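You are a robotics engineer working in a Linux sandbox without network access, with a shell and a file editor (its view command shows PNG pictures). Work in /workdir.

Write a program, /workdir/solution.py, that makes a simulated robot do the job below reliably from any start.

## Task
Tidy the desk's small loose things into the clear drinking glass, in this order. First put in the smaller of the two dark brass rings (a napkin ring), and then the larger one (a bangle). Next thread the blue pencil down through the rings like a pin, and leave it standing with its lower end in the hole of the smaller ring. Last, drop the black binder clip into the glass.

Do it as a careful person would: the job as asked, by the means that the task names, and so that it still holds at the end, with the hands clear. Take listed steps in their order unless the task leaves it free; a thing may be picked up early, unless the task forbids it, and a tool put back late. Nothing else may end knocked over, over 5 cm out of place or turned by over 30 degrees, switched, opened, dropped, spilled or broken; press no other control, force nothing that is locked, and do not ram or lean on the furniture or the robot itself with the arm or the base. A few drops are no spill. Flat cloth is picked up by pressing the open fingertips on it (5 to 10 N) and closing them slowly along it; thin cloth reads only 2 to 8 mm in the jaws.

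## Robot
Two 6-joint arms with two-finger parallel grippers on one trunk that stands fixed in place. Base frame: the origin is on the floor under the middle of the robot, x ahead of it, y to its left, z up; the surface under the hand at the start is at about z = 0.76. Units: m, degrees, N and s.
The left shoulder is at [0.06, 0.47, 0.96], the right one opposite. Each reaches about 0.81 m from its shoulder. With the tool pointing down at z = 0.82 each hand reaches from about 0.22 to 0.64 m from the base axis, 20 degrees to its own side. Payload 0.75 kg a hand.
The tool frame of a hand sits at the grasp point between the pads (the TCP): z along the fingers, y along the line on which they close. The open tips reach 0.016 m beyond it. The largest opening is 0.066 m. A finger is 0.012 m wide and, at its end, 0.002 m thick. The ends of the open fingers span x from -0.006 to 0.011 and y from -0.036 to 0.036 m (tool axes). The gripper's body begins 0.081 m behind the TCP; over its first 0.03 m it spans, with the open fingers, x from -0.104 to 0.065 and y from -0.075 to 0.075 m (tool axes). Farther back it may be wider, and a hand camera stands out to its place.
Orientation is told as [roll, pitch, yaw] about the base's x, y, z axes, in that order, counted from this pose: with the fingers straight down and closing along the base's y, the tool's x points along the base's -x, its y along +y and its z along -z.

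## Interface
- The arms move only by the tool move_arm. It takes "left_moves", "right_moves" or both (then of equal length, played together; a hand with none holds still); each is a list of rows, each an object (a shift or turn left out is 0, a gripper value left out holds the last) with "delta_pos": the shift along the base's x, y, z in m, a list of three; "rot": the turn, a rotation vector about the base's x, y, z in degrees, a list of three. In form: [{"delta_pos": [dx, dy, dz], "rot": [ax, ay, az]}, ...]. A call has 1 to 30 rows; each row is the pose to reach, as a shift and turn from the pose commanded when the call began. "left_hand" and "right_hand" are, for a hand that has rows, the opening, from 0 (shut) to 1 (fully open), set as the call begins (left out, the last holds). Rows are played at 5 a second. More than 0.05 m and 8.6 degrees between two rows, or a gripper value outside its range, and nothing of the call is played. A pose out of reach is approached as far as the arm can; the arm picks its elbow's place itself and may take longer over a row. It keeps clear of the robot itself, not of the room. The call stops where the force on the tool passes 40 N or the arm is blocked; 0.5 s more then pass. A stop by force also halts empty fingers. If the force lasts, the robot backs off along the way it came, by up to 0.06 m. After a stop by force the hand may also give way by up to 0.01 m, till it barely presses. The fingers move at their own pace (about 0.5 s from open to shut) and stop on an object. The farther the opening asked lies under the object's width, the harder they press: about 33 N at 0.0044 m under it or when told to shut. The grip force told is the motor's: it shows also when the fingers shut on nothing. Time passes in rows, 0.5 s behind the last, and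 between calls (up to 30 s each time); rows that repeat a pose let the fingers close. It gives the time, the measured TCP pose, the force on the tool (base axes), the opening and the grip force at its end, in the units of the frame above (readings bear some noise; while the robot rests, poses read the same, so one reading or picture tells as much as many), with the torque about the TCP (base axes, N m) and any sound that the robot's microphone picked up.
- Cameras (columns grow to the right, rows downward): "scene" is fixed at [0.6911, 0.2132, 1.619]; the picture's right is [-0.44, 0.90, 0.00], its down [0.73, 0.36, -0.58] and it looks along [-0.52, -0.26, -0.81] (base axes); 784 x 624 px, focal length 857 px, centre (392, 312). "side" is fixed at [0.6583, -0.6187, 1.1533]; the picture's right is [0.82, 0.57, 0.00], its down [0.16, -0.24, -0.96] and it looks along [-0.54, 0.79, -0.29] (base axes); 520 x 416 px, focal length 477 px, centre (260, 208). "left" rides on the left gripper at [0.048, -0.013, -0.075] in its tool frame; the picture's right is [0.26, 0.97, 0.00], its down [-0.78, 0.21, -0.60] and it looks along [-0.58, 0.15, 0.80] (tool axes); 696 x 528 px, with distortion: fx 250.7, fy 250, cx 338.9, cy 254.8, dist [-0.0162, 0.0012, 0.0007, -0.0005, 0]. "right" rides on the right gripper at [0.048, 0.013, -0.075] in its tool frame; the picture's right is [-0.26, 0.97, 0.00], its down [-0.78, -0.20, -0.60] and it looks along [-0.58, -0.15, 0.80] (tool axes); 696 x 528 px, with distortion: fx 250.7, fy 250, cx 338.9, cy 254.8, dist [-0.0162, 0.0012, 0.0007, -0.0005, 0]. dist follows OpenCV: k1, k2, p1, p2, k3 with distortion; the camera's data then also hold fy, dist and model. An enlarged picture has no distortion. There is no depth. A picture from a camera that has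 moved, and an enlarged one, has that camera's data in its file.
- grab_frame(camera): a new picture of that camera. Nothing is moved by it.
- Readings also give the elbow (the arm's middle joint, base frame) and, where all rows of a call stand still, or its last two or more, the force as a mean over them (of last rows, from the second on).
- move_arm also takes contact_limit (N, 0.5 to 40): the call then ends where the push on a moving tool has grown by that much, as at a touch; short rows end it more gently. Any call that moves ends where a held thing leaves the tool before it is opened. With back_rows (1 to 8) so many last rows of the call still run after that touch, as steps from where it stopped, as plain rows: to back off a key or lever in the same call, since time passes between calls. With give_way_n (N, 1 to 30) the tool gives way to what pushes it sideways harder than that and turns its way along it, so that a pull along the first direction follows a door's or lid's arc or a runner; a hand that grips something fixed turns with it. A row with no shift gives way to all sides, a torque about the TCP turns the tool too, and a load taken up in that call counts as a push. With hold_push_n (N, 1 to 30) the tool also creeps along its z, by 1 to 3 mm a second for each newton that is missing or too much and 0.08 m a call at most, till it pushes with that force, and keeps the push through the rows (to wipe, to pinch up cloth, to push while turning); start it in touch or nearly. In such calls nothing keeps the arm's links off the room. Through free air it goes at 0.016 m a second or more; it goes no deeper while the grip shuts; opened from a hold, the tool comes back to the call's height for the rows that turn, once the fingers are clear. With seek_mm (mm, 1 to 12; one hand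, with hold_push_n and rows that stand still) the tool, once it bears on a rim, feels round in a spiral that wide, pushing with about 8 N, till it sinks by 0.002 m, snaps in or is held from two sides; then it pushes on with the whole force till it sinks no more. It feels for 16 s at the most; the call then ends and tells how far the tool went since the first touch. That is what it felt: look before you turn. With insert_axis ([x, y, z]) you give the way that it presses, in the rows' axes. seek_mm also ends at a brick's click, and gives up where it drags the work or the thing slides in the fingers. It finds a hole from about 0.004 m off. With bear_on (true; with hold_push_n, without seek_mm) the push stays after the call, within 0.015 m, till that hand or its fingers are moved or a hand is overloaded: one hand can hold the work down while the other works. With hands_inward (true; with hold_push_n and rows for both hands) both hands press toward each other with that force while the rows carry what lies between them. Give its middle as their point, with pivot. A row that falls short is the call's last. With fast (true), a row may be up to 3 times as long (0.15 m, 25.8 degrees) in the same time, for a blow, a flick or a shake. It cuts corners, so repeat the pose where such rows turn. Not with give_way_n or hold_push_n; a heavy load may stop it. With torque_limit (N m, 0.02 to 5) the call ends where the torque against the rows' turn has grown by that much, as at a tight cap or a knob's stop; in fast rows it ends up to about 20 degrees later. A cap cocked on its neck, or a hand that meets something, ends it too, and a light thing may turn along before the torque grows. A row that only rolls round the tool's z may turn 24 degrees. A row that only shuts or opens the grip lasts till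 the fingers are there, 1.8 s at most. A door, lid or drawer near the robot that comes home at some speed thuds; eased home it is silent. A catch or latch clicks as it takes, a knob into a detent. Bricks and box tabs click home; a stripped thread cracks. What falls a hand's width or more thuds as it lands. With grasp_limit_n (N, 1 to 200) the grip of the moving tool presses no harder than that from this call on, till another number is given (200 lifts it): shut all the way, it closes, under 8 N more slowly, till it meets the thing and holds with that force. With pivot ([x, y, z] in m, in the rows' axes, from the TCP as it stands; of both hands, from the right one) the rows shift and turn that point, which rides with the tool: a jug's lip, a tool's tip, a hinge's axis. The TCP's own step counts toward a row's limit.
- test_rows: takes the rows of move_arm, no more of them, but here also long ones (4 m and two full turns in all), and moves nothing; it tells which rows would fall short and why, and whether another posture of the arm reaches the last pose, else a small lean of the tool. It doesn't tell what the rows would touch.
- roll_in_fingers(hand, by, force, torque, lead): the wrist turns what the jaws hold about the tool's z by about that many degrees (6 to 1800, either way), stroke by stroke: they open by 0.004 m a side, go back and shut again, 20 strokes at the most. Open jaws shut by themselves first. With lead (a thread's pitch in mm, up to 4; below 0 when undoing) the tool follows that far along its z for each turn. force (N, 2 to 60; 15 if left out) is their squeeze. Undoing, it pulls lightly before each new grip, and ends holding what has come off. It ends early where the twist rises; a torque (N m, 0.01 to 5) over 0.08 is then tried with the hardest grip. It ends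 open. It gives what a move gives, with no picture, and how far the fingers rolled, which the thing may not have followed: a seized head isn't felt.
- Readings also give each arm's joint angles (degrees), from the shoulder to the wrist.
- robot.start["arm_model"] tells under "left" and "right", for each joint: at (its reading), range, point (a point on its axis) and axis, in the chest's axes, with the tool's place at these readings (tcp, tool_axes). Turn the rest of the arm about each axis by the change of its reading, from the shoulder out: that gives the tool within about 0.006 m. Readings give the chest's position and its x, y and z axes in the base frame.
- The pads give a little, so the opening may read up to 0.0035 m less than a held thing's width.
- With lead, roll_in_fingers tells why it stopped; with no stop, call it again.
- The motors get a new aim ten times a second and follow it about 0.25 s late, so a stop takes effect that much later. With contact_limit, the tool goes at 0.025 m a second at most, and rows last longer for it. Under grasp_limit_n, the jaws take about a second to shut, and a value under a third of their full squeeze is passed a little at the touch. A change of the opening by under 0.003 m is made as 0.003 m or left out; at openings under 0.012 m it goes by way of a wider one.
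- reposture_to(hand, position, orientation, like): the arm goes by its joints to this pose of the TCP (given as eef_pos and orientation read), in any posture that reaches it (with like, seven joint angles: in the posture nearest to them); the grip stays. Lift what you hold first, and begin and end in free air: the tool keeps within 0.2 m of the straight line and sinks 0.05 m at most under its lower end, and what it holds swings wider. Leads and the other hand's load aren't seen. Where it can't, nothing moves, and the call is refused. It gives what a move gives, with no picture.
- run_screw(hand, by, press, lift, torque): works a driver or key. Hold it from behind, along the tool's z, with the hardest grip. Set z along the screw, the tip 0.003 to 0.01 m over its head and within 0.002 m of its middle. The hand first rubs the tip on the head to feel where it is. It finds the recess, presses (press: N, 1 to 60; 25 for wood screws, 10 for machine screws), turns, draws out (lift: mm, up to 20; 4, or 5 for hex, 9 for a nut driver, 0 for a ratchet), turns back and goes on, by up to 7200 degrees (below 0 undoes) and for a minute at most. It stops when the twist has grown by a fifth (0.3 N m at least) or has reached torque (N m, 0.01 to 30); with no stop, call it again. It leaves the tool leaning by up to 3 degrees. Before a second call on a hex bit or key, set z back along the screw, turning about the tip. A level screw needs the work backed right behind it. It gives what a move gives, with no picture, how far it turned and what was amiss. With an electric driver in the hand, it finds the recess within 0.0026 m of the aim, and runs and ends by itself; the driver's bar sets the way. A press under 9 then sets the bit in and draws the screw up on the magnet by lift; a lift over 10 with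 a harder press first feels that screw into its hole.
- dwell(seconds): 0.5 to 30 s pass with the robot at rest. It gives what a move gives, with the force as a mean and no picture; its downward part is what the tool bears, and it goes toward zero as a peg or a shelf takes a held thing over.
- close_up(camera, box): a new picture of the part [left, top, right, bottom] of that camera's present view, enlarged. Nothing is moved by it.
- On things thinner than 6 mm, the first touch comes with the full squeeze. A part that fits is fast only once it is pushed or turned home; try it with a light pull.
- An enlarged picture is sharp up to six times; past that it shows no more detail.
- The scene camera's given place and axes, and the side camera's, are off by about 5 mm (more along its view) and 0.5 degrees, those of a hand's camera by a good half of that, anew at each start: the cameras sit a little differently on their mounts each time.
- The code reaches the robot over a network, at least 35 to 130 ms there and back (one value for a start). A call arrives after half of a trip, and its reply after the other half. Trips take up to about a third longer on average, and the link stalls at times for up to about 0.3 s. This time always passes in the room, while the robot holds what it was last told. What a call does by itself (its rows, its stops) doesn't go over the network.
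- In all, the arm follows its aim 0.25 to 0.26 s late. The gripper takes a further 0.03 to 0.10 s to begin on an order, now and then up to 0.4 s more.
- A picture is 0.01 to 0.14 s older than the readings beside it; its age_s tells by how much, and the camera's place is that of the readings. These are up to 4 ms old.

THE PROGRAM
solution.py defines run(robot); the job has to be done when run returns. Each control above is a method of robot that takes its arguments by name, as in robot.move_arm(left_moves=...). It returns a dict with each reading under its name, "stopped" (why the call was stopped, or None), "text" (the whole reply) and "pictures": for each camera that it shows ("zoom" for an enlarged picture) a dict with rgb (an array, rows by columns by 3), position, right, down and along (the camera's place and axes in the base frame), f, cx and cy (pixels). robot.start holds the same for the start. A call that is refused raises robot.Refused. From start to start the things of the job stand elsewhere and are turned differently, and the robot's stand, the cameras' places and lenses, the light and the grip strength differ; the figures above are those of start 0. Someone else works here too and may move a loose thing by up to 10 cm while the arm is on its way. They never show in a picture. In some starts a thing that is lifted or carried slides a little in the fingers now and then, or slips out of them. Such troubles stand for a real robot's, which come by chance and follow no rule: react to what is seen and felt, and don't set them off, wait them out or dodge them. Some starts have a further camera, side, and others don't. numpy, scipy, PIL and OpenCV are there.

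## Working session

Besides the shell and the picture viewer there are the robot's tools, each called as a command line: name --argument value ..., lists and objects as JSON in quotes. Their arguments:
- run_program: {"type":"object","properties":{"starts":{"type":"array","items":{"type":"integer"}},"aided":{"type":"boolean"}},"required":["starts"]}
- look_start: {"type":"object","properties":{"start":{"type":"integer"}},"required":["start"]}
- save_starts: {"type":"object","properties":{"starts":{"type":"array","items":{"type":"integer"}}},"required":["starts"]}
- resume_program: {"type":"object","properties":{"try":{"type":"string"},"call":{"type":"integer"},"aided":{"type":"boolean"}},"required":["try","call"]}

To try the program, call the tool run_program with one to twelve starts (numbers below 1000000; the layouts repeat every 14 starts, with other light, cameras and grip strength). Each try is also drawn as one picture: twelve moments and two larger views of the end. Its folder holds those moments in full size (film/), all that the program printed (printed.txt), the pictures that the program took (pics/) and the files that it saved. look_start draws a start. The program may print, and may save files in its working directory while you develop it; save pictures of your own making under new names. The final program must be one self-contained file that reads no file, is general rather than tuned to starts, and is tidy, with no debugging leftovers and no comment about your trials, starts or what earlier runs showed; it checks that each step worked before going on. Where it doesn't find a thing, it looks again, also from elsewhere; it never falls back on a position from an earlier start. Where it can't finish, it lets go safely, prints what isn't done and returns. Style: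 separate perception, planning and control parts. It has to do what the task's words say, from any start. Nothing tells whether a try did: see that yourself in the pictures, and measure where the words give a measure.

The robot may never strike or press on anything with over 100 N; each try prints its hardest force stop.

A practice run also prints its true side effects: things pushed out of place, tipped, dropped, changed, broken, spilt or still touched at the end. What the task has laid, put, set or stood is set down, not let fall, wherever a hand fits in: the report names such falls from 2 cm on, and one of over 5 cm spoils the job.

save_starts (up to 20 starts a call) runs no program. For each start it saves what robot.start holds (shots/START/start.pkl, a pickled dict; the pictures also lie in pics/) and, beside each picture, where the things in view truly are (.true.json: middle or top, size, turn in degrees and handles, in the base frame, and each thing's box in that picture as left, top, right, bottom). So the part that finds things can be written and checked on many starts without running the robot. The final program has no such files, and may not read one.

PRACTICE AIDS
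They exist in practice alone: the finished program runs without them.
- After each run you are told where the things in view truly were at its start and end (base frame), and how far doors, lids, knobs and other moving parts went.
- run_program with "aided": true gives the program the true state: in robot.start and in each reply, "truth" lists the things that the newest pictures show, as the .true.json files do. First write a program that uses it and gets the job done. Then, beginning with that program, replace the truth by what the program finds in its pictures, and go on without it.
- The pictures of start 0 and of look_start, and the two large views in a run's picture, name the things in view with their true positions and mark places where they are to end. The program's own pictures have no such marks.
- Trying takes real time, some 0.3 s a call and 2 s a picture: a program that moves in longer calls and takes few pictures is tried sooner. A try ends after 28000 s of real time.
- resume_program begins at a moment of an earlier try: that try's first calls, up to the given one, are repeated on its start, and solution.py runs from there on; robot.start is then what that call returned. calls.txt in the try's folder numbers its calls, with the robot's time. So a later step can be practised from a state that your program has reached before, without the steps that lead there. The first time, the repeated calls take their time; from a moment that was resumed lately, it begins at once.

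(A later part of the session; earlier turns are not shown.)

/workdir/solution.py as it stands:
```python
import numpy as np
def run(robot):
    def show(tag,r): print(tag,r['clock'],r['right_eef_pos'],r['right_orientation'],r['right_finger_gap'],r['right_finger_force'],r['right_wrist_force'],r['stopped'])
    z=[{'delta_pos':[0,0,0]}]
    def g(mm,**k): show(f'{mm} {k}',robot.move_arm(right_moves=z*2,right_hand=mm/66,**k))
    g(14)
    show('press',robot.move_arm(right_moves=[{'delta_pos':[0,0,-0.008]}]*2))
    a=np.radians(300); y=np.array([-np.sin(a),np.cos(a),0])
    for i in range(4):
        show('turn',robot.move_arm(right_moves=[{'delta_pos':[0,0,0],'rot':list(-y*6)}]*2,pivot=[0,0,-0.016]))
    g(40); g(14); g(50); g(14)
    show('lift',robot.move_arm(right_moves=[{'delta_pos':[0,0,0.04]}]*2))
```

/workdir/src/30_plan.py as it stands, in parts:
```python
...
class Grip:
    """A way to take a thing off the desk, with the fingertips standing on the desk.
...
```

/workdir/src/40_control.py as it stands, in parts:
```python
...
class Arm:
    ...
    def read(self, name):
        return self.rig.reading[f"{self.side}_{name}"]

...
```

```bash
cd /workdir && cat src/30_plan.py
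```

```text
# ======================================================================================
# Planning
# ======================================================================================

# Rings are taken from inside their holes, so the fingers open to hold them and shut to let them go.
FREE_GAP = {RING: 0.0, BANGLE: 0.014, PENCIL: 0.028, CLIP: 0.05}
HELD_GAP = {RING: 0.016, BANGLE: 0.036, PENCIL: 0.007, CLIP: 0.031}
SQUEEZE_GAP = {RING: 0.03, BANGLE: 0.05, PENCIL: 0.0, CLIP: 0.0}
DROP_GAP = 0.039

HIGH_LOOK, LOW_LOOK = 0.11, 0.05
YAWS = np.arange(0.0, 360.0, 10.0)

GRIPPER_BODY = np.vstack([
    grid([-0.02, 0.02], np.linspace(-0.075, 0.075, 11), [-0.072]),
    grid([-0.04, 0.0, 0.04], np.linspace(-0.075, 0.075, 7), [-0.098]),
    grid([0.045, 0.068], np.linspace(-0.035, 0.035, 5), [-0.068, -0.1]),
    [[x, y, z] for y in (-0.03, -0.01, 0.01, 0.03)
     for x, z in ((-0.065, -0.088), (-0.085, -0.095), (-0.106, -0.103), (-0.1, -0.15), (-0.06, -0.15))],
    *[circle(0.035, 8) - back * UP for back in (0.13, 0.17, 0.21)]])


def gripper_points(gap):
    """Points on the gripper's surface in tool axes: first its body, then its fingers."""
    back = np.r_[np.arange(0, 0.06, 0.005), 0.07, 0.08]
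    return np.vstack([GRIPPER_BODY] + [finger_edge(back, gap, x, y) for x in (-1, 0, 1) for y in (-1, 1)])


def in_room(points, pos, axes):
    """Points given in tool axes, in the room for one pose or many."""
    return pos[..., None, :] + points @ np.swapaxes(axes, -1, -2)


def strain(kin, pos, axes):
    """How near some poses are to the end of an arm's reach, its joints' stops and a straight wrist."""
    q, stretch = kin.joints(pos, axes), kin.stretch(pos, axes)
    spare = np.minimum(q - kin.limits[:, 0], kin.limits[:, 1] - q)
    shoulder, rolls = spare[..., 1], spare[..., [0, 3, 4, 5]].min(axis=-1)
    excesses = (stretch - 0.93) / 0.035, (8 - shoulder) / 4, (30 - rolls) / 15, (40 - q[..., 4]) / 12
    cost = sum(np.maximum(excess, 0) ** 2 for excess in excesses)
    return np.where((stretch < 0.986) & (shoulder > 2) & (rolls > 6) & (q[..., 4] > 20), cost, np.inf)


def in_rows(kin, path):
    """Thin out a fine path of joint angles to steps that one row of a move can take."""
    pos, axes = kin.pose(path)
    turns = Rotation.from_matrix(axes[1:] @ np.swapaxes(axes[:-1], 1, 2)).magnitude()
    steps = np.maximum(np.linalg.norm(np.diff(pos, axis=0), axis=1) / 0.025, np.degrees(turns) / 5)
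    run = np.r_[0, np.cumsum(steps + 1e-6)]
    marks = np.linspace(0, run[-1], int(run[-1]) + 2)[1:]
    return np.column_stack([np.interp(marks, run, joint) for joint in path.T])


@dataclass
class Grip:
    """A way to take a thing off the desk, with the fingertips standing on the desk.

    The pitch is the tool's. The thing's way lies so many degrees round from the tool's yaw,
    and the fingers take it so far back from its point.
    """
    kind: str
    pitch: float
    round: float = 0.0
    back: float = 0.0

    def hold(self):
        """The thing in tool axes."""
        lean = np.radians(abs(self.pitch))
        over_tip = (REST_Z[self.kind] - DESK_Z - 0.0058 * np.sin(lean)) / np.cos(lean)
        way = (UP if self.kind in RADIUS else heading(self.round)) @ tool_axes(0, self.pitch)
        return Thing(self.kind, TIP - over_tip * UP + self.back * way, way)

    @property
    def askew(self):
        return abs((self.round + 90) % 180 - 90)

    @property
    def serves(self):
        """Whether a thing held so can go into the glass, and not just to another place on the desk."""
        return not self.askew and (self.kind != PENCIL or self.back >= 0.1)

    def pose(self, point, yaw):
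        axes = tool_axes(yaw, self.pitch)
        return point - axes @ self.hold().point, axes

    def yaw_for(self, thing, otherwise):
        return otherwise if self.kind in RADIUS else azimuth_of(thing.way) - self.round

    def clip_points(self):
        """Points on a held clip's surface, in tool axes."""
        body = np.vstack([CLIP_BODY * [1, share, 1] for share in (1, 0.6, 0.2)])
        wire = np.column_stack([CLIP_WIRE, np.full(len(CLIP_WIRE), -0.002)])
        wire = np.vstack([wire, (wire[1:] + wire[:-1]) / 2])
        return self.hold().point + np.vstack([body, wire]) @ axis_turn(2, self.round).T @ tool_axes(0, self.pitch)


LEANS = [-38, -30, -20, -10, 0, 10, 20, 30, 38]
GRIPS = {
    RING: [Grip(RING, pitch) for pitch in range(-30, 31, 5)],
    BANGLE: [Grip(BANGLE, pitch) for pitch in range(-30, 31, 5)],
    PENCIL: [Grip(PENCIL, *row) for row in grid(LEANS, [0, 180], [0.035, 0.07, 0.1, 0.12, 0.14])],
    CLIP: [Grip(CLIP, *row) for row in grid(LEANS, [-25, -12, 0, 12, 25, 155, 168, 180, 192, 205], [0.001])],
}


@dataclass
class Pose:
    """A pose of a hand, and what it costs in effort and risk."""
    pos: np.ndarray = None
    axes: np.ndarray = None
    cost: float = np.inf


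@dataclass
class Pick:
    """Which arm takes a thing and how; and where it sets it down, if it can't bring it into the glass that way."""
    arm: object = None
    grip: Grip = None
    yaw: float = 0.0
    cost: float = np.inf
    relay: Pose = None


def cheapest(options):
    return min(options, key=lambda option: option.cost)


class Planner:
    """Chooses grips, poses and ways for the arms."""

    def __init__(self, rig, room):
        self.rig, self.room = rig, room
        self.failed = []
        self.relief = None

    def other_arm(self, arm, also=()):
        """A tree of points on the other arm, as it stands and at some further poses of its hand."""
        other = self.rig.other(arm)
        elbow, wrist = other.kin.chain(other.q)[:2]
        fore = np.linspace(wrist, elbow, 10)[:, None] + 0.035 * np.vstack([np.eye(3), -np.eye(3)])
        hands = [in_room(gripper_points(other.gap), *pose) for pose in [(other.pos, other.axes), *also]]
        return cKDTree(np.vstack([fore.reshape(-1, 3), *hands]))

    def room_for(self, arm, pos, axes, points, skip=None, hollow=False, also=()):
        """For some poses: the room that is left to what must not be touched, and to what had better not be."""
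        placed = in_room(points, pos, axes)
        body = placed[:, :len(GRIPPER_BODY)]
        fore = np.linspace(*arm.kin.chain(arm.kin.joints(pos, axes))[:2], 6, axis=1)
        other = self.other_arm(arm, also)
        firm = [self.room.from_glass(placed, hollow), self.room.from_stand(placed), body[..., 2] - DESK_Z - 0.004,
                other.query(placed[:, ::3], distance_upper_bound=0.08)[0] - 0.025,
                self.room.from_glass(fore) - 0.04, other.query(fore, distance_upper_bound=0.12)[0] - 0.065]
        return np.min([gaps.min(axis=1) for gaps in firm], axis=0), self.room.from_clutter(placed, skip).min(axis=1)

    def cost(self, arm, pos, axes, gap, base=0.0, margin=0.005, **how):
        """The cost of some poses on top of a base; it is infinite for those that can't be taken."""
        cost = base + strain(arm.kin, pos, axes)
        free = np.isfinite(cost)
        if free.any():
            firm, loose = self.room_for(arm, pos[free], axes[free], gripper_points(gap), **how)
            cost[free] += np.where(firm > 0, 10 * np.exp(-np.abs(firm) / margin), np.inf)
            cost[free] += 6 * np.exp(-np.maximum(loose, -0.012) / 0.008)
        return cost

    # ---- Taking things off the desk

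    def desk_cost(self, arm, grip, points, yaws):
        """The cost of having the fingers on the desk at a thing, and of looking at it on the way there."""
        pos, axes = grip.pose(points, yaws)
        gap = max(FREE_GAP[grip.kind], HELD_GAP[grip.kind])
        cost = self.cost(arm, pos, axes, gap, (grip.pitch / 35) ** 2 + (grip.askew / 15) ** 2, skip=grip.kind)
        barred = np.where(np.isfinite(cost), 0, np.inf)
        for back in (LOW_LOOK, HIGH_LOOK):
            lookout = arm.kin.within_reach(pos - back * axes[..., 2], axes)
            cost = np.maximum(cost, 0.5 * self.cost(arm, lookout, axes, gap, barred, skip=grip.kind))
        return cost

    def pick(self, kind):
        """The best way to take a thing to the glass, or else to a place from which it can be taken there."""
        thing = self.room.things[kind]
        self.relief = self.room.relief()
        picks, releases = [], []
        for arm in self.rig.arms.values():
            for grip in GRIPS[kind]:
                yaws = np.atleast_1d(grip.yaw_for(thing, YAWS))
                cost = self.desk_cost(arm, grip, thing.point, yaws)
                for tried in self.failed:
                    if tried.arm is arm and tried.grip.kind == kind:
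                        apart = (yaws - tried.yaw + 180) % 360 - 180
                        cost = cost + 3 * np.exp(-(apart / 30) ** 2 - ((grip.pitch - tried.grip.pitch) / 15) ** 2)
                picks.append(Pick(arm, grip, yaws[np.argmin(cost)], cost.min()))
                releases.append(self.release(arm, grip).cost if grip.serves else np.inf)
        direct = cheapest(replace(pick, cost=pick.cost + release) for pick, release in zip(picks, releases))
        if direct.cost < min(releases) + self.RELAY_COST + 2:
            return direct
        return cheapest([direct, self.relay(kind, picks, releases)])

    RELAY_COST = 6.0

    def relay(self, kind, picks, releases):
        """The best pick that only moves a thing to a free place on the desk."""
        room = self.room
        places = at_height(grid(np.arange(0.26, 0.56, 0.04), np.arange(-0.24, 0.25, 0.04), [0]), REST_Z[kind])
        rows = grid(np.arange(len(places)), np.arange(0, 360, 30))
        points, turns = places[rows[:, 0]], rows[:, 1]
        shape = Thing(kind, np.zeros(3), UP if kind in RADIUS else heading(0)).spine()[0]
        spines = in_room(shape, points, axis_turn(2, turns))
        space = np.min([room.from_clutter(spines, kind), room.from_glass(spines) - 0.01, spines[..., 0] - 0.215], axis=(0, 2))
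        points, turns = points[space > 0.025], turns[space > 0.025]
        onward = np.full(len(points), np.inf)
        for index in np.argsort(releases)[:10]:
            arm, grip = picks[index].arm, picks[index].grip
            onward = np.minimum(onward, releases[index] + self.desk_cost(arm, grip, points, turns - grip.round))
        if kind in RADIUS:
            onward = np.array([onward[(points == point).all(axis=1)].min() for point in points])
        best = np.argsort(onward)[:120]
        options = [Pick()]
        for pick in sorted(picks, key=lambda pick: pick.cost)[:10 if len(best) else 0]:
            yaws = turns[best] - pick.grip.round
            cost = onward[best] + self.desk_cost(pick.arm, pick.grip, points[best], yaws)
            chosen = np.argmin(cost)
            options.append(replace(pick, cost=pick.cost + cost[chosen] + self.RELAY_COST,
                                   relay=Pose(*pick.grip.pose(points[best][chosen], yaws[chosen]))))
        return cheapest(options)

    # ---- Letting things go in the glass

    def release(self, arm, grip):
        """The best pose in which to let go of a thing in the glass."""
        ways = {RING: self.ring_releases, BANGLE: self.bangle_releases,
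                PENCIL: self.pencil_releases, CLIP: self.clip_releases}
        pos, axes, cost = ways[grip.kind](arm, grip)
        best = np.argmin(cost)
        return Pose(pos[best], axes[best], cost[best])

    def lowered(self, arm, grip, yaw, pitch, point, gap, base):
        """Poses that bring a held thing straight down to some points in the glass, and their cost."""
        axes = tool_axes(yaw, pitch)
        pos = point - axes @ grip.hold().point
        base = base + 0.3 * strain(arm.kin, at_height(pos, pos[:, 2] + 0.03) - 0.01 * axes[..., 2], axes)
        return pos, axes, self.cost(arm, pos, axes, gap, base, margin=0.002, skip=grip.kind, hollow=True)

    def ring_releases(self, arm, grip):
        """The napkin ring goes in level, and as deep as the fingers fit."""
        yaw, tilt, z = grid(YAWS, [-10, 0, 10], RIM_Z - np.array([0.04, 0.035, 0.03])).T
        base = (tilt / 8) ** 2 + (z - RIM_Z + 0.04) / 0.006
        return self.lowered(arm, grip, yaw, grip.pitch + tilt, at_height(self.room.things[GLASS].point, z), HELD_GAP[RING], base)

    def bangle_releases(self, arm, grip):
        """The bangle is as wide as the glass, and passes its mouth only at a slant."""
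        yaw, tilt, z = grid(YAWS, [-30, 30], RIM_Z + np.array([-0.012, -0.006, 0.0, 0.005])).T
        base = (z - RIM_Z + 0.012) / 0.005
        return self.lowered(arm, grip, yaw, grip.pitch + tilt, at_height(self.room.things[GLASS].point, z), HELD_GAP[BANGLE], base)

    def pencil_releases(self, arm, grip):
        """The pencil goes in upright, down to the glass's floor."""
        axes = tool_axes(YAWS, grip.pitch + (90 if grip.round else -90))
        pos = at_height(self.room.things[GLASS].point, FLOOR_Z) - axes @ grip.hold().point
        base = 0.5 * strain(arm.kin, pos + 0.115 * UP, axes) + ((grip.back - 0.115) / 0.03) ** 2
        return pos, axes, self.cost(arm, pos, axes, FREE_GAP[PENCIL], base, margin=0.008, skip=PENCIL)

    def clip_releases(self, arm, grip):
        """The clip is dropped where it falls farthest before it meets the bangle or the pencil."""
        glass = self.room.things[GLASS].point
        yaw, pitch = grid(YAWS, np.arange(-40, 41, 10)).T
        shifts = grid(np.arange(-4, 5) * 0.003, np.arange(-4, 5) * 0.003, [0])
        points = (grip.clip_points() - grip.hold().point) @ np.swapaxes(tool_axes(yaw, pitch), 1, 2)
        cells = (points[:, None] + shifts[:, None])[..., 1::-1] / 0.001 + 60
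        landings = (lookup(self.relief, cells, RIM_Z) - points[:, None, :, 2:]).max(axis=2)
        best = np.argmin(landings.mean(axis=-1), axis=1)
        landing = landings[np.arange(len(best)), best]
        index, rise = grid(np.arange(len(best)), [-0.006, 0.002, 0.012]).T
        index = index.astype(int)
        z = np.maximum(RIM_Z + rise, landing[index].max(axis=1))
        base = (landing[index].mean(axis=1) - 0.81) / 0.005 + (z - RIM_Z) / 0.01
        return self.lowered(arm, grip, yaw[index], pitch[index], at_height(glass + shifts[best[index]], z), DROP_GAP, base)

    # ---- Looking and travelling

    def viewpoint(self, arm, sight, marks, elevations, unlike=(), also=()):
        """A pose from which a hand's camera sees some marks, from another side than some cameras do."""
        target = marks.mean(axis=0)
        azimuth, elevation, distance, lift, aside = grid(np.arange(0, 360, 15), elevations, [0.17, 0.22, 0.28],
                                                         [12, 28, 44], [-25, 0, 25]).T
        eyes = target + distance[:, None] * tool_axes(azimuth, 90 - elevation)[..., 2] * -1
        axes = tool_axes(azimuth + aside, 90 - elevation - lift)
        pos = eyes - axes @ sight.position
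        missed = 1 - sight.shows((marks - pos[:, None]) @ axes).mean(axis=1)
        base = np.where(missed < 0.4, 15 * missed, np.inf) + (distance - 0.17) / 0.06 + (aside / 35) ** 2
        for eye in unlike:
            base = base + 5 * (heading(azimuth) @ unit((target - eye) * LEVEL)) ** 2
        cost = self.cost(arm, pos, axes, FULL_GAP, base, margin=0.015, also=also)
        best = np.argsort(cost)[:200]
        rays = np.linspace(marks, eyes[best, None], 14)[1:]
        hidden = (self.other_arm(arm, also).query(rays, distance_upper_bound=0.012)[0] < 0.012).any(axis=0)
        cost[best] += 15 * hidden.mean(axis=1)
        best = best[np.argmin(cost[best])]
        return Pose(pos[best], axes[best], cost[best])

    def route(self, arm, pos, axes, gap, load=None):
        """Rows of joint angles to a pose: up as far as need be, across by the joints, and down."""
        kin = arm.kin
        points = np.vstack([gripper_points(max(gap, arm.gap))] + ([load.spine()[0]] if load else []))
        routes = []
        for height in (0.0, 0.88, 0.92, 0.96, 1.0, 1.05, 1.1):
            rise, sink = (kin.joints(kin.within_reach(at_height(p, np.linspace(p[2], max(p[2], height), 20)), a), a)
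                          for p, a in (kin.pose(arm.q), (pos, axes)))
            cross = np.linspace(rise[-1], sink[-1], 60)
            at, turned = kin.pose(cross)
            over_desk = in_room(points, at, turned)[..., 2].min(axis=1) - DESK_Z
            space = np.min([over_desk, *self.room_for(arm, at, turned, points, load and load.kind)])
            routes.append((space, np.vstack([arm.q, rise, cross, sink[::-1]])))
            if space > 0.025:
                break
        space, path = max(routes, key=lambda route: route[0])
        return in_rows(kin, path) if space > 0 else None
```

```bash
cd /workdir && cat src/50_job.py dev/tail.py dev/mk.sh dev/rec.py dev/x1.py
```

```text
# ======================================================================================
# The job
# ======================================================================================

ORDER = (RING, BANGLE, PENCIL, CLIP)
SURVEY = ((0.31, 0.2, 1.04), (0.47, 0.2, 1.04))
PARK = (0.3, 0.42, 1.06)


class Trouble(Exception):
    """A step did not work out."""


def own_side(arm, place):
    return np.array(place) * [1, np.sign(arm.kin.shoulder[1]), 1]


class Job:
    def __init__(self, robot):
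        self.rig = Rig(robot)
        self.eyes = Eyes(self.rig)
        self.room = self.watch = self.planner = None

    def survey(self):
        shots = list(self.eyes.first)
        for place in SURVEY:
            for arm in self.rig.arms.values():
                arm.follow(in_rows(arm.kin, np.linspace(arm.q, arm.kin.joints(own_side(arm, place), TOOL_DOWN), 40)))
            shots += [self.eyes.shoot(camera) for camera in (*self.rig.arms, "scene")]
        things = self.eyes.calibrate(shots)
        self.room = Room([self.eyes.corrected(shot) for shot in shots], things)
        self.watch, self.planner = Watch(self.eyes, self.room), Planner(self.rig, self.room)

    def travel(self, arm, pos, axes, gap=None, load=None):
        rows = self.planner.route(arm, pos, axes, gap or arm.gap, load)
        if rows is None:
            raise Trouble("no free way")
        arm.follow(rows, gap)

    def park(self, *arms):
        for arm in arms or self.rig.arms.values():
            if norm(arm.pos - own_side(arm, PARK)) > 0.03:
                self.travel(arm, own_side(arm, PARK), TOOL_DOWN)

    def check_hold(self, arm, kind):
        if abs(arm.gap - HELD_GAP[kind]) > {PENCIL: 0.0045}.get(kind, 0.009):
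            raise Trouble(f"the {kind} is not in the fingers")

    def approach(self, pick):
        arm, grip, kind = pick.arm, pick.grip, pick.grip.kind
        planned = thing = self.room.things[kind]
        for back in (HIGH_LOOK, LOW_LOOK, LOW_LOOK, LOW_LOOK):
            pos, axes = grip.pose(thing.point, grip.yaw_for(thing, pick.yaw))
            lookout = arm.kin.within_reach(pos - back * axes[:, 2], axes)
            if back == HIGH_LOOK:
                self.travel(arm, lookout, axes, FREE_GAP[kind])
            else:
                arm.line(lookout, axes)
            before, thing = thing, self.watch.thing(arm.side, kind)
            if thing is None:
                raise Trouble(f"the {kind} is not where it was")
            self.room.things[kind] = thing
            if thing.apart(planned) > 0.03:
                raise Trouble(f"the {kind} has moved")
            if back == LOW_LOOK and thing.apart(before) < 0.005:
                return grip.pose(thing.point, grip.yaw_for(thing, pick.yaw))
        raise Trouble(f"the {kind} does not lie still")

    def touch_down(self, arm, pos, axes):
        arm.line(pos + 0.02 * UP, axes)
        arm.trim(pos + 0.02 * UP)
        arm.line(pos + 0.002 * UP, step=0.007)
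        for _ in range(4):
            height = arm.pos[2]
            arm.line(at_height(arm.pos, height - 0.005))
            if height - arm.pos[2] < 0.0025:
                return
        raise Trouble("the desk was not felt")

    def rise(self, arm, height):
        arm.line(arm.kin.within_reach(arm.pos + height * UP, arm.axes), step=0.012)

    def take(self, pick):
        arm, kind = pick.arm, pick.grip.kind
        self.touch_down(arm, *self.approach(pick))
        arm.grip(SQUEEZE_GAP[kind])
        self.check_hold(arm, kind)
        self.rise(arm, 0.03)
        self.check_hold(arm, kind)

    def set_down(self, pick):
        arm, kind, hold = pick.arm, pick.grip.kind, pick.grip.hold()
        self.travel(arm, arm.kin.within_reach(pick.relay.pos + 0.04 * UP, pick.relay.axes), pick.relay.axes, load=hold)
        self.check_hold(arm, kind)
        self.touch_down(arm, pick.relay.pos, pick.relay.axes)
        arm.grip(FREE_GAP[kind])
        self.room.things[kind] = hold.placed(pick.relay.pos, pick.relay.axes)
        self.rise(arm, 0.04)

    def glass_lookout(self, arm, axes, back):
        return arm.kin.within_reach(self.room.things[GLASS].point - axes @ [0.022, 0, back], axes)

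    def hover(self, arm, grip):
        hold = grip.hold()
        for _ in range(3):
            release, planned = self.planner.release(arm, grip), self.room.things[GLASS]
            if not np.isfinite(release.cost):
                raise Trouble("no way into the glass")
            low = 0.095 if grip.kind == CLIP else 0.07
            for back in (0.12, low, low, low):
                lookout = self.glass_lookout(arm, release.axes, back)
                if back > low:
                    self.travel(arm, lookout, release.axes, load=hold)
                else:
                    arm.line(lookout, release.axes)
                self.check_hold(arm, grip.kind)
                seen = self.watch.glass(arm.side, hold.placed(arm.pos, arm.axes))
                if seen is None:
                    raise Trouble("the glass is not where it was")
                shift = self.room.things[GLASS].point - planned.point
                if norm(shift) > 0.025:
                    break
                if back == low and seen[1] < 0.004:
                    return replace(release, pos=release.pos + shift * LEVEL + (self.room.things[GLASS].point[2] - REST_Z[GLASS]) * UP)
        raise Trouble("the glass does not stand still")

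    def put_in(self, pick):
        arm, grip, kind = pick.arm, pick.grip, pick.grip.kind
        release = self.hover(arm, grip)
        centres, radius = grip.hold().placed(release.pos, release.axes).spine()
        clear = self.room.things[GLASS].point[2] + 0.012 + radius - centres[:, 2].min()
        for height in (clear, clear / 2):
            arm.line(release.pos + height * UP, release.axes, step=0.01)
            arm.trim(release.pos + height * UP)
        arm.line(release.pos, step=0.006)
        self.check_hold(arm, kind)
        arm.grip(DROP_GAP if kind == CLIP else FREE_GAP[kind])
        self.room.things[kind] = grip.hold().placed(arm.pos, arm.axes)
        self.rise(arm, clear)
        arm.line(self.glass_lookout(arm, release.axes, 0.1), release.axes)
        views = [self.watch.glass(arm.side)[0]]
        self.park(arm)
        views += self.watch.fixed_views()
        glass = self.room.things[GLASS].point
        if kind == RING:
            found = fit_round(views[0], RING, glass + (FLOOR_Z + TUBE - REST_Z[GLASS]) * UP, 0.5, 0.012)
        elif kind == BANGLE:
            found = fit_tilted_ring(views, Thing(kind, glass), np.arange(-70, 71, 10), np.arange(-0.03, 0.011, 0.004))
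        else:
            found = self.room.things[kind]
        self.room.things[kind] = found
        self.room.inside.add(kind)

    def see_pencil(self, observer, guess):
        before = self.room.things[GLASS].point
        seen = self.watch.glass(observer.side)
        if seen is None:
            raise Trouble("the glass is not where it was")
        return fit_upright_pencil([seen[0], *self.watch.fixed_views()], guess, 0.008)

    def steer(self, arm, hold, tip, way, step=0.015):
        axes = aimed(arm.axes, hold.way, way)
        arm.line(tip - axes @ hold.point, axes, step)

    def thread(self, pick):
        arm, grip, observer = pick.arm, pick.grip, self.rig.other(pick.arm)
        things, hold = self.room.things, grip.hold()
        release = self.planner.release(arm, grip)
        self.travel(arm, release.pos + 0.115 * UP, release.axes, load=hold)
        self.check_hold(arm, PENCIL)
        rim = things[GLASS].spine()[0]
        marks = np.vstack([rim, np.linspace(things[RING].point, things[GLASS].point + 0.1 * UP, 16)])
        view = self.planner.viewpoint(observer, self.eyes.sight(observer.side), marks, (25, 40, 55),
                                      [self.eyes.first[0].view.position], [(release.pos, release.axes)])
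        self.travel(observer, view.pos, view.axes, FULL_GAP)

        def line(height):
            way = unit(things[RING].point * 0.5 + at_height(things[BANGLE].point, things[RING].point[2]) * 0.5 - things[BANGLE].point)
            return things[BANGLE].point + way * (things[GLASS].point[2] - REST_Z[GLASS] + height - things[BANGLE].point[2]) / way[2], way

        for height in (RIM_Z + 0.015, RIM_Z - 0.03, FLOOR_Z + 0.022, FLOOR_Z + 0.002):
            hold = self.see_pencil(observer, hold.placed(arm.pos, arm.axes)).held(arm.pos, arm.axes)
            self.steer(arm, hold, *line(height))
        pencil = self.see_pencil(observer, hold.placed(arm.pos, arm.axes))
        hold = pencil.held(arm.pos, arm.axes)
        high = -unit(things[BANGLE].way * LEVEL * np.sign(things[BANGLE].way[2]))
        self.steer(arm, hold, pencil.point, unit(-UP - 0.15 * high))
        arm.grip(FREE_GAP[PENCIL])
        pencil = hold.placed(arm.pos, arm.axes)
        arm.line(arm.pos - 0.07 * arm.axes[:, 2])
        things[PENCIL] = pencil
        self.room.inside.add(PENCIL)
        self.park(arm)
        things[PENCIL] = self.see_pencil(observer, pencil)
        self.park(observer)

    def do(self, kind):
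        for _ in range(5):
            self.park()
            self.watch.glance()
            pick = self.planner.pick(kind)
            try:
                self.take(pick)
            except Trouble as trouble:
                print(trouble)
                pick.arm.grip(FREE_GAP[kind])
                self.rise(pick.arm, 0.04)
                continue
            if pick.relay:
                self.set_down(pick)
            else:
                return (self.thread if kind == PENCIL else self.put_in)(pick)


def run(robot):
    job = Job(robot)
    job.survey()
    for kind in ORDER:
        job.do(kind)


# ---- development only
import pickle, time, traceback
np.set_printoptions(precision=4, suppress=True, linewidth=200)
_log = open('log.txt', 'w'); _rec = []; _truth = {}; _job = [None]
_KIND = {'napkin ring': RING, 'brass bangle': BANGLE, 'tumbler': GLASS, 'pencil': PENCIL, 'binder clip': CLIP}
def _yp(axes):
    yaw = azimuth_of(axes[:, 1]) - 90
    return f'yaw {yaw % 360:.0f} p {np.degrees(np.arctan2(axes[:, 2] @ heading(yaw), -axes[2, 2])):.0f}'
def _f(x):
    if isinstance(x, Thing): return f'<{x.kind[:6]} {x.point.round(4)} {x.way.round(2)} s{x.score:.2f}>'
    if isinstance(x, Arm): return x.side
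    if isinstance(x, Grip): return f'G({x.kind[:6]} p{x.pitch:.0f} r{x.round:.0f} b{x.back})'
    if isinstance(x, Pick): return f'Pick({x.arm and x.arm.side} {_f(x.grip)} yaw {x.yaw:.0f} c{x.cost:.1f} relay {_f(x.relay)})'
    if isinstance(x, Pose): return f'Pose({_f(x.pos)} {_f(x.axes)} c{x.cost:.1f})'
    if isinstance(x, View): return 'view'
    if isinstance(x, np.ndarray): return _yp(x) if x.shape == (3, 3) else str(x.round(4)) if x.size < 7 else f'arr{x.shape}'
    if isinstance(x, (list, tuple)): return '[' + ' '.join(map(_f, x)) + ']'
    if isinstance(x, float): return f'{x:.4f}'
    return str(x)[:60]
def _say(*a):
    j = _job[0]
    print(f'{j.rig.reading["clock"]:6.1f}' if j else '', *a, file=_log, flush=True)
def _wrap(owner, name, state=False, top=False):
    g = globals()
    fn = g[name] if owner is None else getattr(owner, name)
    def w(*a, **k):
        if top and _depth[0]: return fn(*a, **k)
        _depth[0] += owner is Planner
        try: r = fn(*a, **k)
        except Exception as e:
            _say(name, '!!', type(e).__name__, e); raise
        finally: _depth[0] -= owner is Planner
        arm = next((x.arm if isinstance(x, Pick) else x for x in a if isinstance(x, (Arm, Pick))), None)
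        _say(name, _f([x for x in a[owner is not None:] if not isinstance(x, (View, list))]), '->', _f(r), f'| {arm.pos.round(4)} gap {arm.gap:.4f} F {np.round(arm.read("wrist_force"))}' if state and arm else '')
        return r
    if owner is None: g[name] = w
    else: setattr(owner, name, w)
_depth = [0]
for _n in ('pick', 'release', 'viewpoint'): _wrap(Planner, _n, top=True)
for _n in ('travel', 'touch_down', 'check_hold', 'steer', 'rise'):
    if hasattr(Job, _n): _wrap(Job, _n, state=True)
for _n in ('trim', 'grip'): _wrap(Arm, _n, state=True)
for _n in ('thing', 'glass', 'fixed_views'): _wrap(Watch, _n)
for _n in ('fit_tilted_ring', 'fit_upright_pencil'): _wrap(None, _n)
_look = Eyes.look
def _keep(self, camera):
    v = _look(self, camera); _rec.append((camera, _job[0].rig.reading['clock'], v, dict(_truth), dict(_job[0].room.things) if _job[0].room else {}))
    _say('  pic', len(_rec) - 1, camera); return v
Eyes.look = _keep
class _Robot:
    def __init__(s, r): s.r = r; s.start = r.start; s.Refused = r.Refused; s.n = 0
    def move_arm(s, **k):
        s.n += 1; r = s.r.move_arm(**k)
        if r['stopped']: _say('STOPPED call', s.n, r['stopped'])
        if 'sound' in r['text'].lower() or 'thud' in r['text'] or 'clink' in r['text']: _say('TEXT', [l for l in r['text'].split('\n') if 'ound' in l or 'thud' in l])
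        return r
    def grab_frame(s, **k):
        s.n += 1; r = s.r.grab_frame(**k)
        for t in r.get('truth') or []:
            if t['name'] in _KIND:
                new = (t['centre'], t['yaw'], t['tilt'])
                if _truth.get(t['name']) != new: _say('  TRUE', t['name'], *new)
                _truth[t['name']] = new
        return r
_init = Job.__init__
def _newinit(self, robot): _init(self, robot); _job[0] = self
Job.__init__ = _newinit
_run = run
def run(robot):
    t0 = time.process_time()
    try: _run(_Robot(robot))
    except Exception: _say(traceback.format_exc()); print(traceback.format_exc()[-600:])
    j = _job[0]
    if j and j.room: _say('END', _f(list(j.room.things.values())), j.room.inside, 'cpu', round(time.process_time() - t0))
    out = []
    for cam, t, v, tr, th in _rec:
        d = dict(v.__dict__); g = j.eyes.gains[cam]
        d['rgb'] = cv2.imencode('.png', np.clip(np.round(v.rgb / g), 0, 255).astype(np.uint8))[1]; d['clear'] = cv2.imencode('.png', v.clear.astype(np.uint8))[1]
        out.append(dict(cam=cam, t=t, view=d, gains=g, truth=tr, things={k: (x.point, x.way) for k, x in th.items()}))
    pickle.dump(out, open('rec.pkl', 'wb'))
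#!/bin/sh
cd /workdir; if [ "$1" = final ]; then cat src/*.py > solution.py; else cat src/*.py dev/tail.py > solution.py; fi; python -c "import ast;ast.parse(open('solution.py').read())"; python -m pyflakes solution.py 2>/dev/null | head
exec(open('/workdir/dev/env.py').read())
def rec(run):
    R=pickle.load(open(glob.glob(f'/workdir/runs/{run}*/rec.pkl')[0],'rb'))
    for r in R:
        v=View.__new__(View); v.__dict__.update(r['view']); r['raw']=cv2.imdecode(v.rgb,1); v.rgb=r['raw']*r['gains']; v.clear=cv2.imdecode(v.clear,0).astype(np.float32); r['view']=v
        r['things']={k:Thing(k,*x) for k,x in r['things'].items()}
    return R
def crop(r,centre=None,half=0.08,draw=(),size=400,gain=1.0):
    v=r['view']; c=r['things'][GLASS].point if centre is None else centre
    p=v.project(c); h=half/v.grain(c)*(1.0 if r['cam'] in('scene','side') else 1.15); k=size/2/h
    im=cv2.warpAffine(np.clip(r['raw']*gain,0,255).astype(np.uint8),np.array([[k,0,size/2-k*p[0]],[0,k,size/2-k*p[1]]]),(size,size),flags=cv2.INTER_CUBIC)
    for t in draw:
        for q in v.project(t.spine()[0] if isinstance(t,Thing) else t): cv2.circle(im,tuple(((q-p)*k+size/2).round().astype(int).tolist()),1,(0,255,0),-1)
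    return im
if __name__=='__main__':
    R=rec(sys.argv[1]); ims=[]
    for i in map(int,sys.argv[2:]):
        r=R[i]; im=r['raw'].copy() if r['cam']!='scene' else crop(r,half=0.12,size=528); im=np.clip(im*1.4,0,255).astype(np.uint8); cv2.putText(im,f"{i} {r['cam']}",(5,22),0,0.8,(255,255,0),2); ims.append(im)
    sheet(ims,'/workdir/v/a.png',min(len(ims),3),520)

def _run(robot):
    job=Job(robot); job.survey(); job.park()
    arm=job.rig.arms['right']
    for kind,name,cases in ((BANGLE,'brass bangle',[(0,.05),(-12,.05),(12,.05),(-25,.05),(25,.05),(-25,.039),(25,.039),(0,.039)]),(RING,'napkin ring',[(0,.03),(-12,.03),(12,.03),(-22,.03),(22,.03),(22,.018),(0,.018)])):
        for pitch,sq in cases:
            g=Grip(kind,pitch); yaws=np.arange(0,360,10.); c=job.planner.desk_cost(arm,g,job.room.things[kind].point,yaws)+((yaws-320+180)%360-180)**2/3000
            p=Pick(arm,g,yaws[np.argmin(c)])
            try: pos,axes=job.approach(p)
            except Trouble as e: pos,axes=job.approach(p)
            job.touch_down(arm,pos,axes); z=arm.pos[2]; t=job.rig.reading['clock']
            arm.grip(sq); s=f"{kind[:4]} p{pitch} sq{sq} yaw{p.yaw:.0f} touch {1000*(z-pos[2]):.1f} rise {1000*(arm.pos[2]-z):.1f} dt {job.rig.reading['clock']-t:.1f} gap {arm.gap}"
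            job.rise(arm,0.015); job.eyes.look('right'); s+=f" lifted gap {arm.gap} {_truth[name]} tcp {arm.pos[2]:.3f}"
            arm.line(arm.pos-0.012*UP); arm.grip(FREE_GAP[kind]); job.rise(arm,0.03); print(s)
```

View /workdir/start0/pics/000_scene.png

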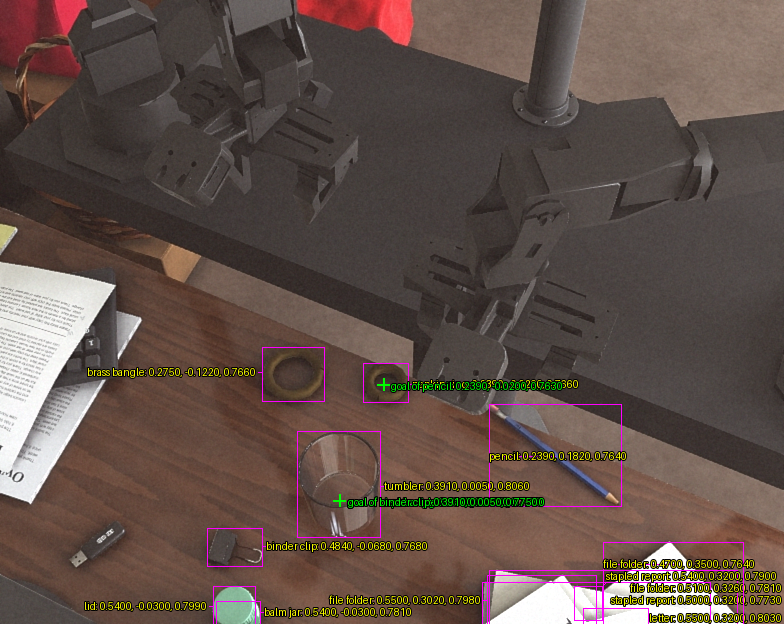

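```bash
cd /workdir && python - <<'E'
import re
p='src/30_plan.py'; s=open(p).read()
s=s.replace("RING: [Grip(RING, pitch) for pitch in range(-30, 31, 5)],","RING: [Grip(RING, pitch) for pitch in range(-10, 11, 5)],")
s=s.replace("BANGLE: [Grip(BANGLE, pitch) for pitch in range(-30, 31, 5)],","BANGLE: [Grip(BANGLE, pitch) for pitch in range(-10, 11, 5)],")
s=s.replace("""RIM_Z + np.array([-0.012, -0.006, 0.0, 0.005])).T
        base = (z - RIM_Z + 0.012) / 0.005""","""RIM_Z + np.array([0.002, 0.005])).T
        base = (z - RIM_Z) / 0.004""")
open(p,'w').write(s)
E
cat dev/tp.py | head -50; time python dev/tp.py 0 1 2 3 4 5 6 7 8 9 10 11 12 13 2>&1 | cut -c1-200
```

```text
exec(open('/workdir/dev/env.py').read())
import json
def truths(s):
    T={}
    for f in sorted(glob.glob(f'/workdir/shots/{s}/pics/*.true.json')):
        for t in json.load(open(f))['things']: T[t['name']+('' if t['name'] in KIND else str(np.round(t['centre'],2)))]=t
    return T
def fake(s):
    T=truths(s); st=shotset(s); rig=Rig(FakeRobot(st))
    things={k:true_thing(T[n]) for n,k in KIND.items()}
    room=Room.__new__(Room); room.things=things; room.inside=set(); room.back=max(t.spine()[0][:,0].max() for t in things.values())+0.12
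    ticks=[np.arange(l,h,room.CELL) for l,h in zip(room.LOW,room.HIGH)]; cells=grid(*ticks).reshape(*map(len,ticks),3)
    filled=np.zeros(cells.shape[:3],bool)
    balm=lambda T:next((np.array(t['centre']) for t in T.values() if t['name']=='balm jar'),np.array([0.54,0.07,0.781]))
    T0=truths(0);T1=truths(4)
    for t,off in [(t,balm(T)-balm(X)) for X in (T0,T1) for t in X.values()]:
        if t['name'] in KIND or 'size' not in t or t['name'].startswith('monit'): continue
        c=np.array(t['centre'])+off; rel=(cells-c)@axis_turn(2,t['yaw'])
        m=(abs(rel[...,0])<t['size'][0]/2)&(abs(rel[...,1])<t['size'][1]/2)
        if t['name'] in('balm jar','vitamin bottle','lid'): m=np.hypot(rel[...,0],rel[...,1])<t['size'][0]/2
        filled|=m&(cells[...,2]<t['foot_top_z'][1]+0.005)
    room.distance=room.CELL*(ndimage.distance_transform_edt(~filled)-ndimage.distance_transform_edt(filled))
    for side,a in rig.arms.items():
        q=a.kin.joints(np.array([0.30,0.42*np.sign(a.kin.shoulder[1]),1.06]),TOOL_DOWN); setq(a,q)
    return rig,room,Planner(rig,room)
def setq(a,q):
    r=a.rig.reading; j=np.zeros(7); j[a.kin.JOINTS]=q*a.kin.signs; r[a.side+'_joint angles']=j
    p,R=a.kin.chain(q)[2:]; r[a.side+'_eef_pos']=p; r[a.side+'_orientation']=Rotation.from_matrix(R@TOOL_DOWN.T).as_euler('xyz',degrees=True)
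def yp(axes):
    yaw=azimuth_of(axes[:,1])-90; return round(yaw%360),round(float(np.degrees(np.arctan2(axes[:,2]@heading(yaw),-axes[2,2]))))
if __name__=='__main__':
  for s in map(int,sys.argv[1:]):
    rig,room,P=fake(s)
    for kind in (RING,BANGLE,PENCIL,CLIP):
        for n in range(3):
            t0=time.time(); p=P.pick(kind); dt=time.time()-t0
            if not np.isfinite(p.cost): print(s,kind,'NONE'); break
            g=p.grip; txt=f'{s} {kind[:6]} {p.arm.side[0]} yaw {p.yaw%360:.0f} p {g.pitch} r{g.round} b{g.back} cost {p.cost:.1f} [{dt:.1f}s]'
            if p.relay:
                room.things[kind]=g.hold().placed(p.relay.pos,p.relay.axes); print(txt,'RELAY',room.things[kind].point.round(2),round(azimuth_of(room.things[kind].way)))
            else:
                r=P.release(p.arm,g); th=g.hold().placed(r.pos,r.axes); print(txt,'rel',yp(r.axes),f'z {th.point[2]:.3f} c {r.cost:.1f}'); break
        G=room.things[GLASS].point
        if kind==RING: room.things[kind]=Thing(kind,at_height(G,0.778))
        if kind==BANGLE: room.things[kind]=Thing(kind,at_height(G,0.834),th.way); high=-unit(th.way*LEVEL)
        if kind==PENCIL: tip=at_height(G-0.008*high,FLOOR_Z); room.things[kind]=Thing(kind,tip,unit(tip-at_height(G+0.0155*high,0.849)))
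        room.inside.add(kind)
0 napkin l yaw 180 p 0 r0.0 b0.0 cost 1.7 [0.4s] rel (160, 0) z 0.812 c 1.6
0 bangle r yaw 180 p 5 r0.0 b0.0 cost 0.6 [0.1s] rel (170, -25) z 0.854 c 0.6
0 pencil l yaw 253 p 0.0 r180.0 b0.12 cost 2.5 [0.6s] rel (0, 90) z 0.772 c 0.5
0 binder r yaw 284 p -38.0 r180.0 b0.001 cost 6.2 [4.2s] rel (340, 40) z 0.854 c 4.0
1 napkin l yaw 170 p 0 r0.0 b0.0 cost 1.5 [0.5s] rel (0, 0) z 0.812 c 1.3
1 bangle l yaw 0 p 5 r0.0 b0.0 cost 1.4 [0.1s] rel (160, -25) z 0.854 c 0.6
1 pencil l yaw 1 p -10.0 r180.0 b0.14 cost 2.5 [0.7s] rel (260, 80) z 0.772 c 0.7
1 binder r yaw 266 p -10.0 r0.0 b0.001 cost 5.5 [4.4s] rel (150, 40) z 0.854 c 5.4
2 napkin l yaw 180 p 0 r0.0 b0.0 cost 1.3 [0.2s] rel (300, 0) z 0.812 c 1.3
2 bangle r yaw 190 p 5 r0.0 b0.0 cost 0.6 [0.1s] rel (210, -25) z 0.854 c 0.6
2 pencil l yaw 357 p 10.0 r180.0 b0.035 cost 6.9 [0.8s] RELAY [ 0.3  -0.04  0.76] 120
2 pencil r yaw 120 p 10.0 r0.0 b0.12 cost 0.3 [0.7s] rel (190, -80) z 0.772 c 0.3
2 binder r yaw 116 p 20.0 r180.0 b0.001 cost 6.5 [3.3s] rel (200, -40) z 0.864 c 6.1
3 napkin r yaw 50 p 0 r0.0 b0.0 cost 7.4 [0.7s] RELAY [ 0.26 -0.04  0.77] 0
3 napkin l yaw 180 p 0 r0.0 b0.0 cost 1.3 [0.2s] rel (80, 0) z 0.812 c 1.3
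3 bangle r yaw 280 p -5 r0.0 b0.0 cost 0.6 [0.1s] rel (50, 25) z 0.854 c 0.6
3 pencil l yaw 76 p 0.0 r180.0 b0.12 cost 0.6 [0.6s] rel (10, 90) z 0.772 c 0.5
3 binder r yaw 259 p -38.0 r25.0 b0.001 cost 19.1 [3.8s] RELAY [0.26 0.   0.77] -30
3 binder l yaw 330 p -10.0 r0.0 b0.001 cost 4.3 [3.9s] rel (230, 40) z 0.854 c 4.1
4 napkin r yaw 280 p 5 r0.0 b0.0 cost 8.8 [0.2s] rel (60, 15) z 0.822 c 8.7
4 bangle r yaw 110 p 5 r0.0 b0.0 cost 0.7 [0.1s] rel (270, -25) z 0.854 c 0.6
4 pencil l yaw 174 p 30.0 r0.0 b0.14 cost 2.7 [0.4s] rel (50, -60) z 0.772 c 0.7
4 binder r yaw 270 p -30.0 r0.0 b0.001 cost 6.3 [3.5s] rel (90, 30) z 0.864 c 5.5
5 napkin r yaw 70 p 10 r0.0 b0.0 cost 3.5 [0.1s] rel (50, 10) z 0.822 c 3.4
5 bangle r yaw 260 p 5 r0.0 b0.0 cost 0.6 [0.1s] rel (260, -25) z 0.854 c 0.6
5 pencil l yaw 330 p 10.0 r0.0 b0.12 cost 0.4 [0.4s] rel (160, -80) z 0.772 c 0.3
5 binder r yaw 189 p -10.0 r-12.0 b0.001 cost 13.7 [3.6s] RELAY [ 0.3  -0.04  0.77] -180
5 binder l yaw 180 p -10.0 r0.0 b0.001 cost 4.1 [3.8s] rel (260, 40) z 0.854 c 4.0
6 napkin r yaw 190 p 10 r0.0 b0.0 cost 5.1 [0.2s] rel (60, 10) z 0.822 c 5.0
6 bangle r yaw 180 p -5 r0.0 b0.0 cost 0.6 [0.1s] rel (30, 25) z 0.854 c 0.6
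6 pencil l yaw 98 p 0.0 r180.0 b0.12 cost 1.8 [0.5s] rel (10, 90) z 0.772 c 0.5
6 binder r yaw 93 p 38.0 r0.0 b0.001 cost 5.2 [4.1s] rel (210, -40) z 0.854 c 3.9
7 napkin r yaw 140 p 0 r0.0 b0.0 cost 1.4 [0.2s] rel (50, 0) z 0.812 c 1.3
7 bangle r yaw 0 p 5 r0.0 b0.0 cost 0.6 [0.1s] rel (200, -25) z 0.854 c 0.6
7 pencil l yaw 334 p 20.0 r180.0 b0.12 cost 7.2 [0.5s] rel (260, 110) z 0.772 c 2.6
7 binder r yaw 39 p 30.0 r0.0 b0.001 cost 7.4 [3.6s] rel (200, -40) z 0.854 c 5.7
8 napkin l yaw 180 p 0 r0.0 b0.0 cost 1.4 [0.3s] rel (0, 0) z 0.812 c 1.4
8 bangle r yaw 280 p 10 r0.0 b0.0 cost 1.0 [0.1s] rel (40, 40) z 0.854 c 0.9
8 pencil l yaw 275 p 0.0 r180.0 b0.12 cost 0.9 [0.6s] rel (10, 90) z 0.772 c 0.5
8 binder r yaw 296 p -38.0 r180.0 b0.001 cost 5.7 [3.3s] rel (40, 40) z 0.864 c 4.0
9 napkin l yaw 90 p 0 r0.0 b0.0 cost 2.2 [0.3s] rel (70, 0) z 0.812 c 1.3
9 bangle r yaw 290 p 5 r0.0 b0.0 cost 0.6 [0.1s] rel (280, -25) z 0.854 c 0.6
9 pencil l yaw 176 p 10.0 r0.0 b0.12 cost 0.6 [0.6s] rel (90, -80) z 0.772 c 0.3
9 binder r yaw 12 p 30.0 r0.0 b0.001 cost 6.4 [3.9s] rel (290, -40) z 0.854 c 4.9
10 napkin l yaw 180 p 0 r0.0 b0.0 cost 1.3 [0.2s] rel (200, 0) z 0.812 c 1.3
10 bangle r yaw 80 p 0 r0.0 b0.0 cost 0.7 [0.1s] rel (50, 30) z 0.854 c 0.7
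10 pencil l yaw 168 p 0.0 r180.0 b0.12 cost 0.5 [0.5s] rel (10, 90) z 0.772 c 0.5
10 binder r yaw 67 p 10.0 r0.0 b0.001 cost 7.9 [3.7s] rel (90, 40) z 0.864 c 7.7
11 napkin l yaw 170 p 0 r0.0 b0.0 cost 1.4 [0.2s] rel (290, 0) z 0.812 c 1.3
11 bangle r yaw 260 p -5 r0.0 b0.0 cost 0.6 [0.1s] rel (100, 25) z 0.854 c 0.6
11 pencil l yaw 201 p 0.0 r180.0 b0.035 cost 6.8 [0.8s] RELAY [0.26 0.   0.76] 120
11 pencil r yaw 300 p -10.0 r180.0 b0.12 cost 0.3 [0.7s] rel (100, 80) z 0.772 c 0.3
11 binder r yaw 47 p 10.0 r0.0 b0.001 cost 8.1 [3.9s] rel (130, 40) z 0.864 c 7.9
12 napkin l yaw 290 p 10 r0.0 b0.0 cost 3.2 [0.2s] rel (330, 0) z 0.812 c 2.5
12 bangle r yaw 160 p -5 r0.0 b0.0 cost 0.6 [0.1s] rel (40, 25) z 0.854 c 0.6
12 pencil l yaw 85 p 10.0 r0.0 b0.12 cost 1.3 [0.5s] rel (100, -80) z 0.772 c 0.3
12 binder l yaw 172 p 10.0 r180.0 b0.001 cost 5.6 [3.5s] rel (50, -40) z 0.854 c 4.4
13 napkin r yaw 290 p -5 r0.0 b0.0 cost 2.3 [0.2s] rel (270, -5) z 0.822 c 2.3
13 bangle r yaw 40 p 10 r0.0 b0.0 cost 0.7 [0.1s] rel (290, -20) z 0.854 c 0.6
13 pencil l yaw 91 p 0.0 r180.0 b0.12 cost 0.5 [0.6s] rel (0, 90) z 0.772 c 0.5
13 binder r yaw 22 p 38.0 r0.0 b0.001 cost 9.0 [3.5s] rel (290, -40) z 0.854 c 4.1
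real	1m20.819s
user	1m13.915s
sys	0m2.162s
```

```bash
cd /workdir && dev/mk.sh
```

```text
(no output)
```

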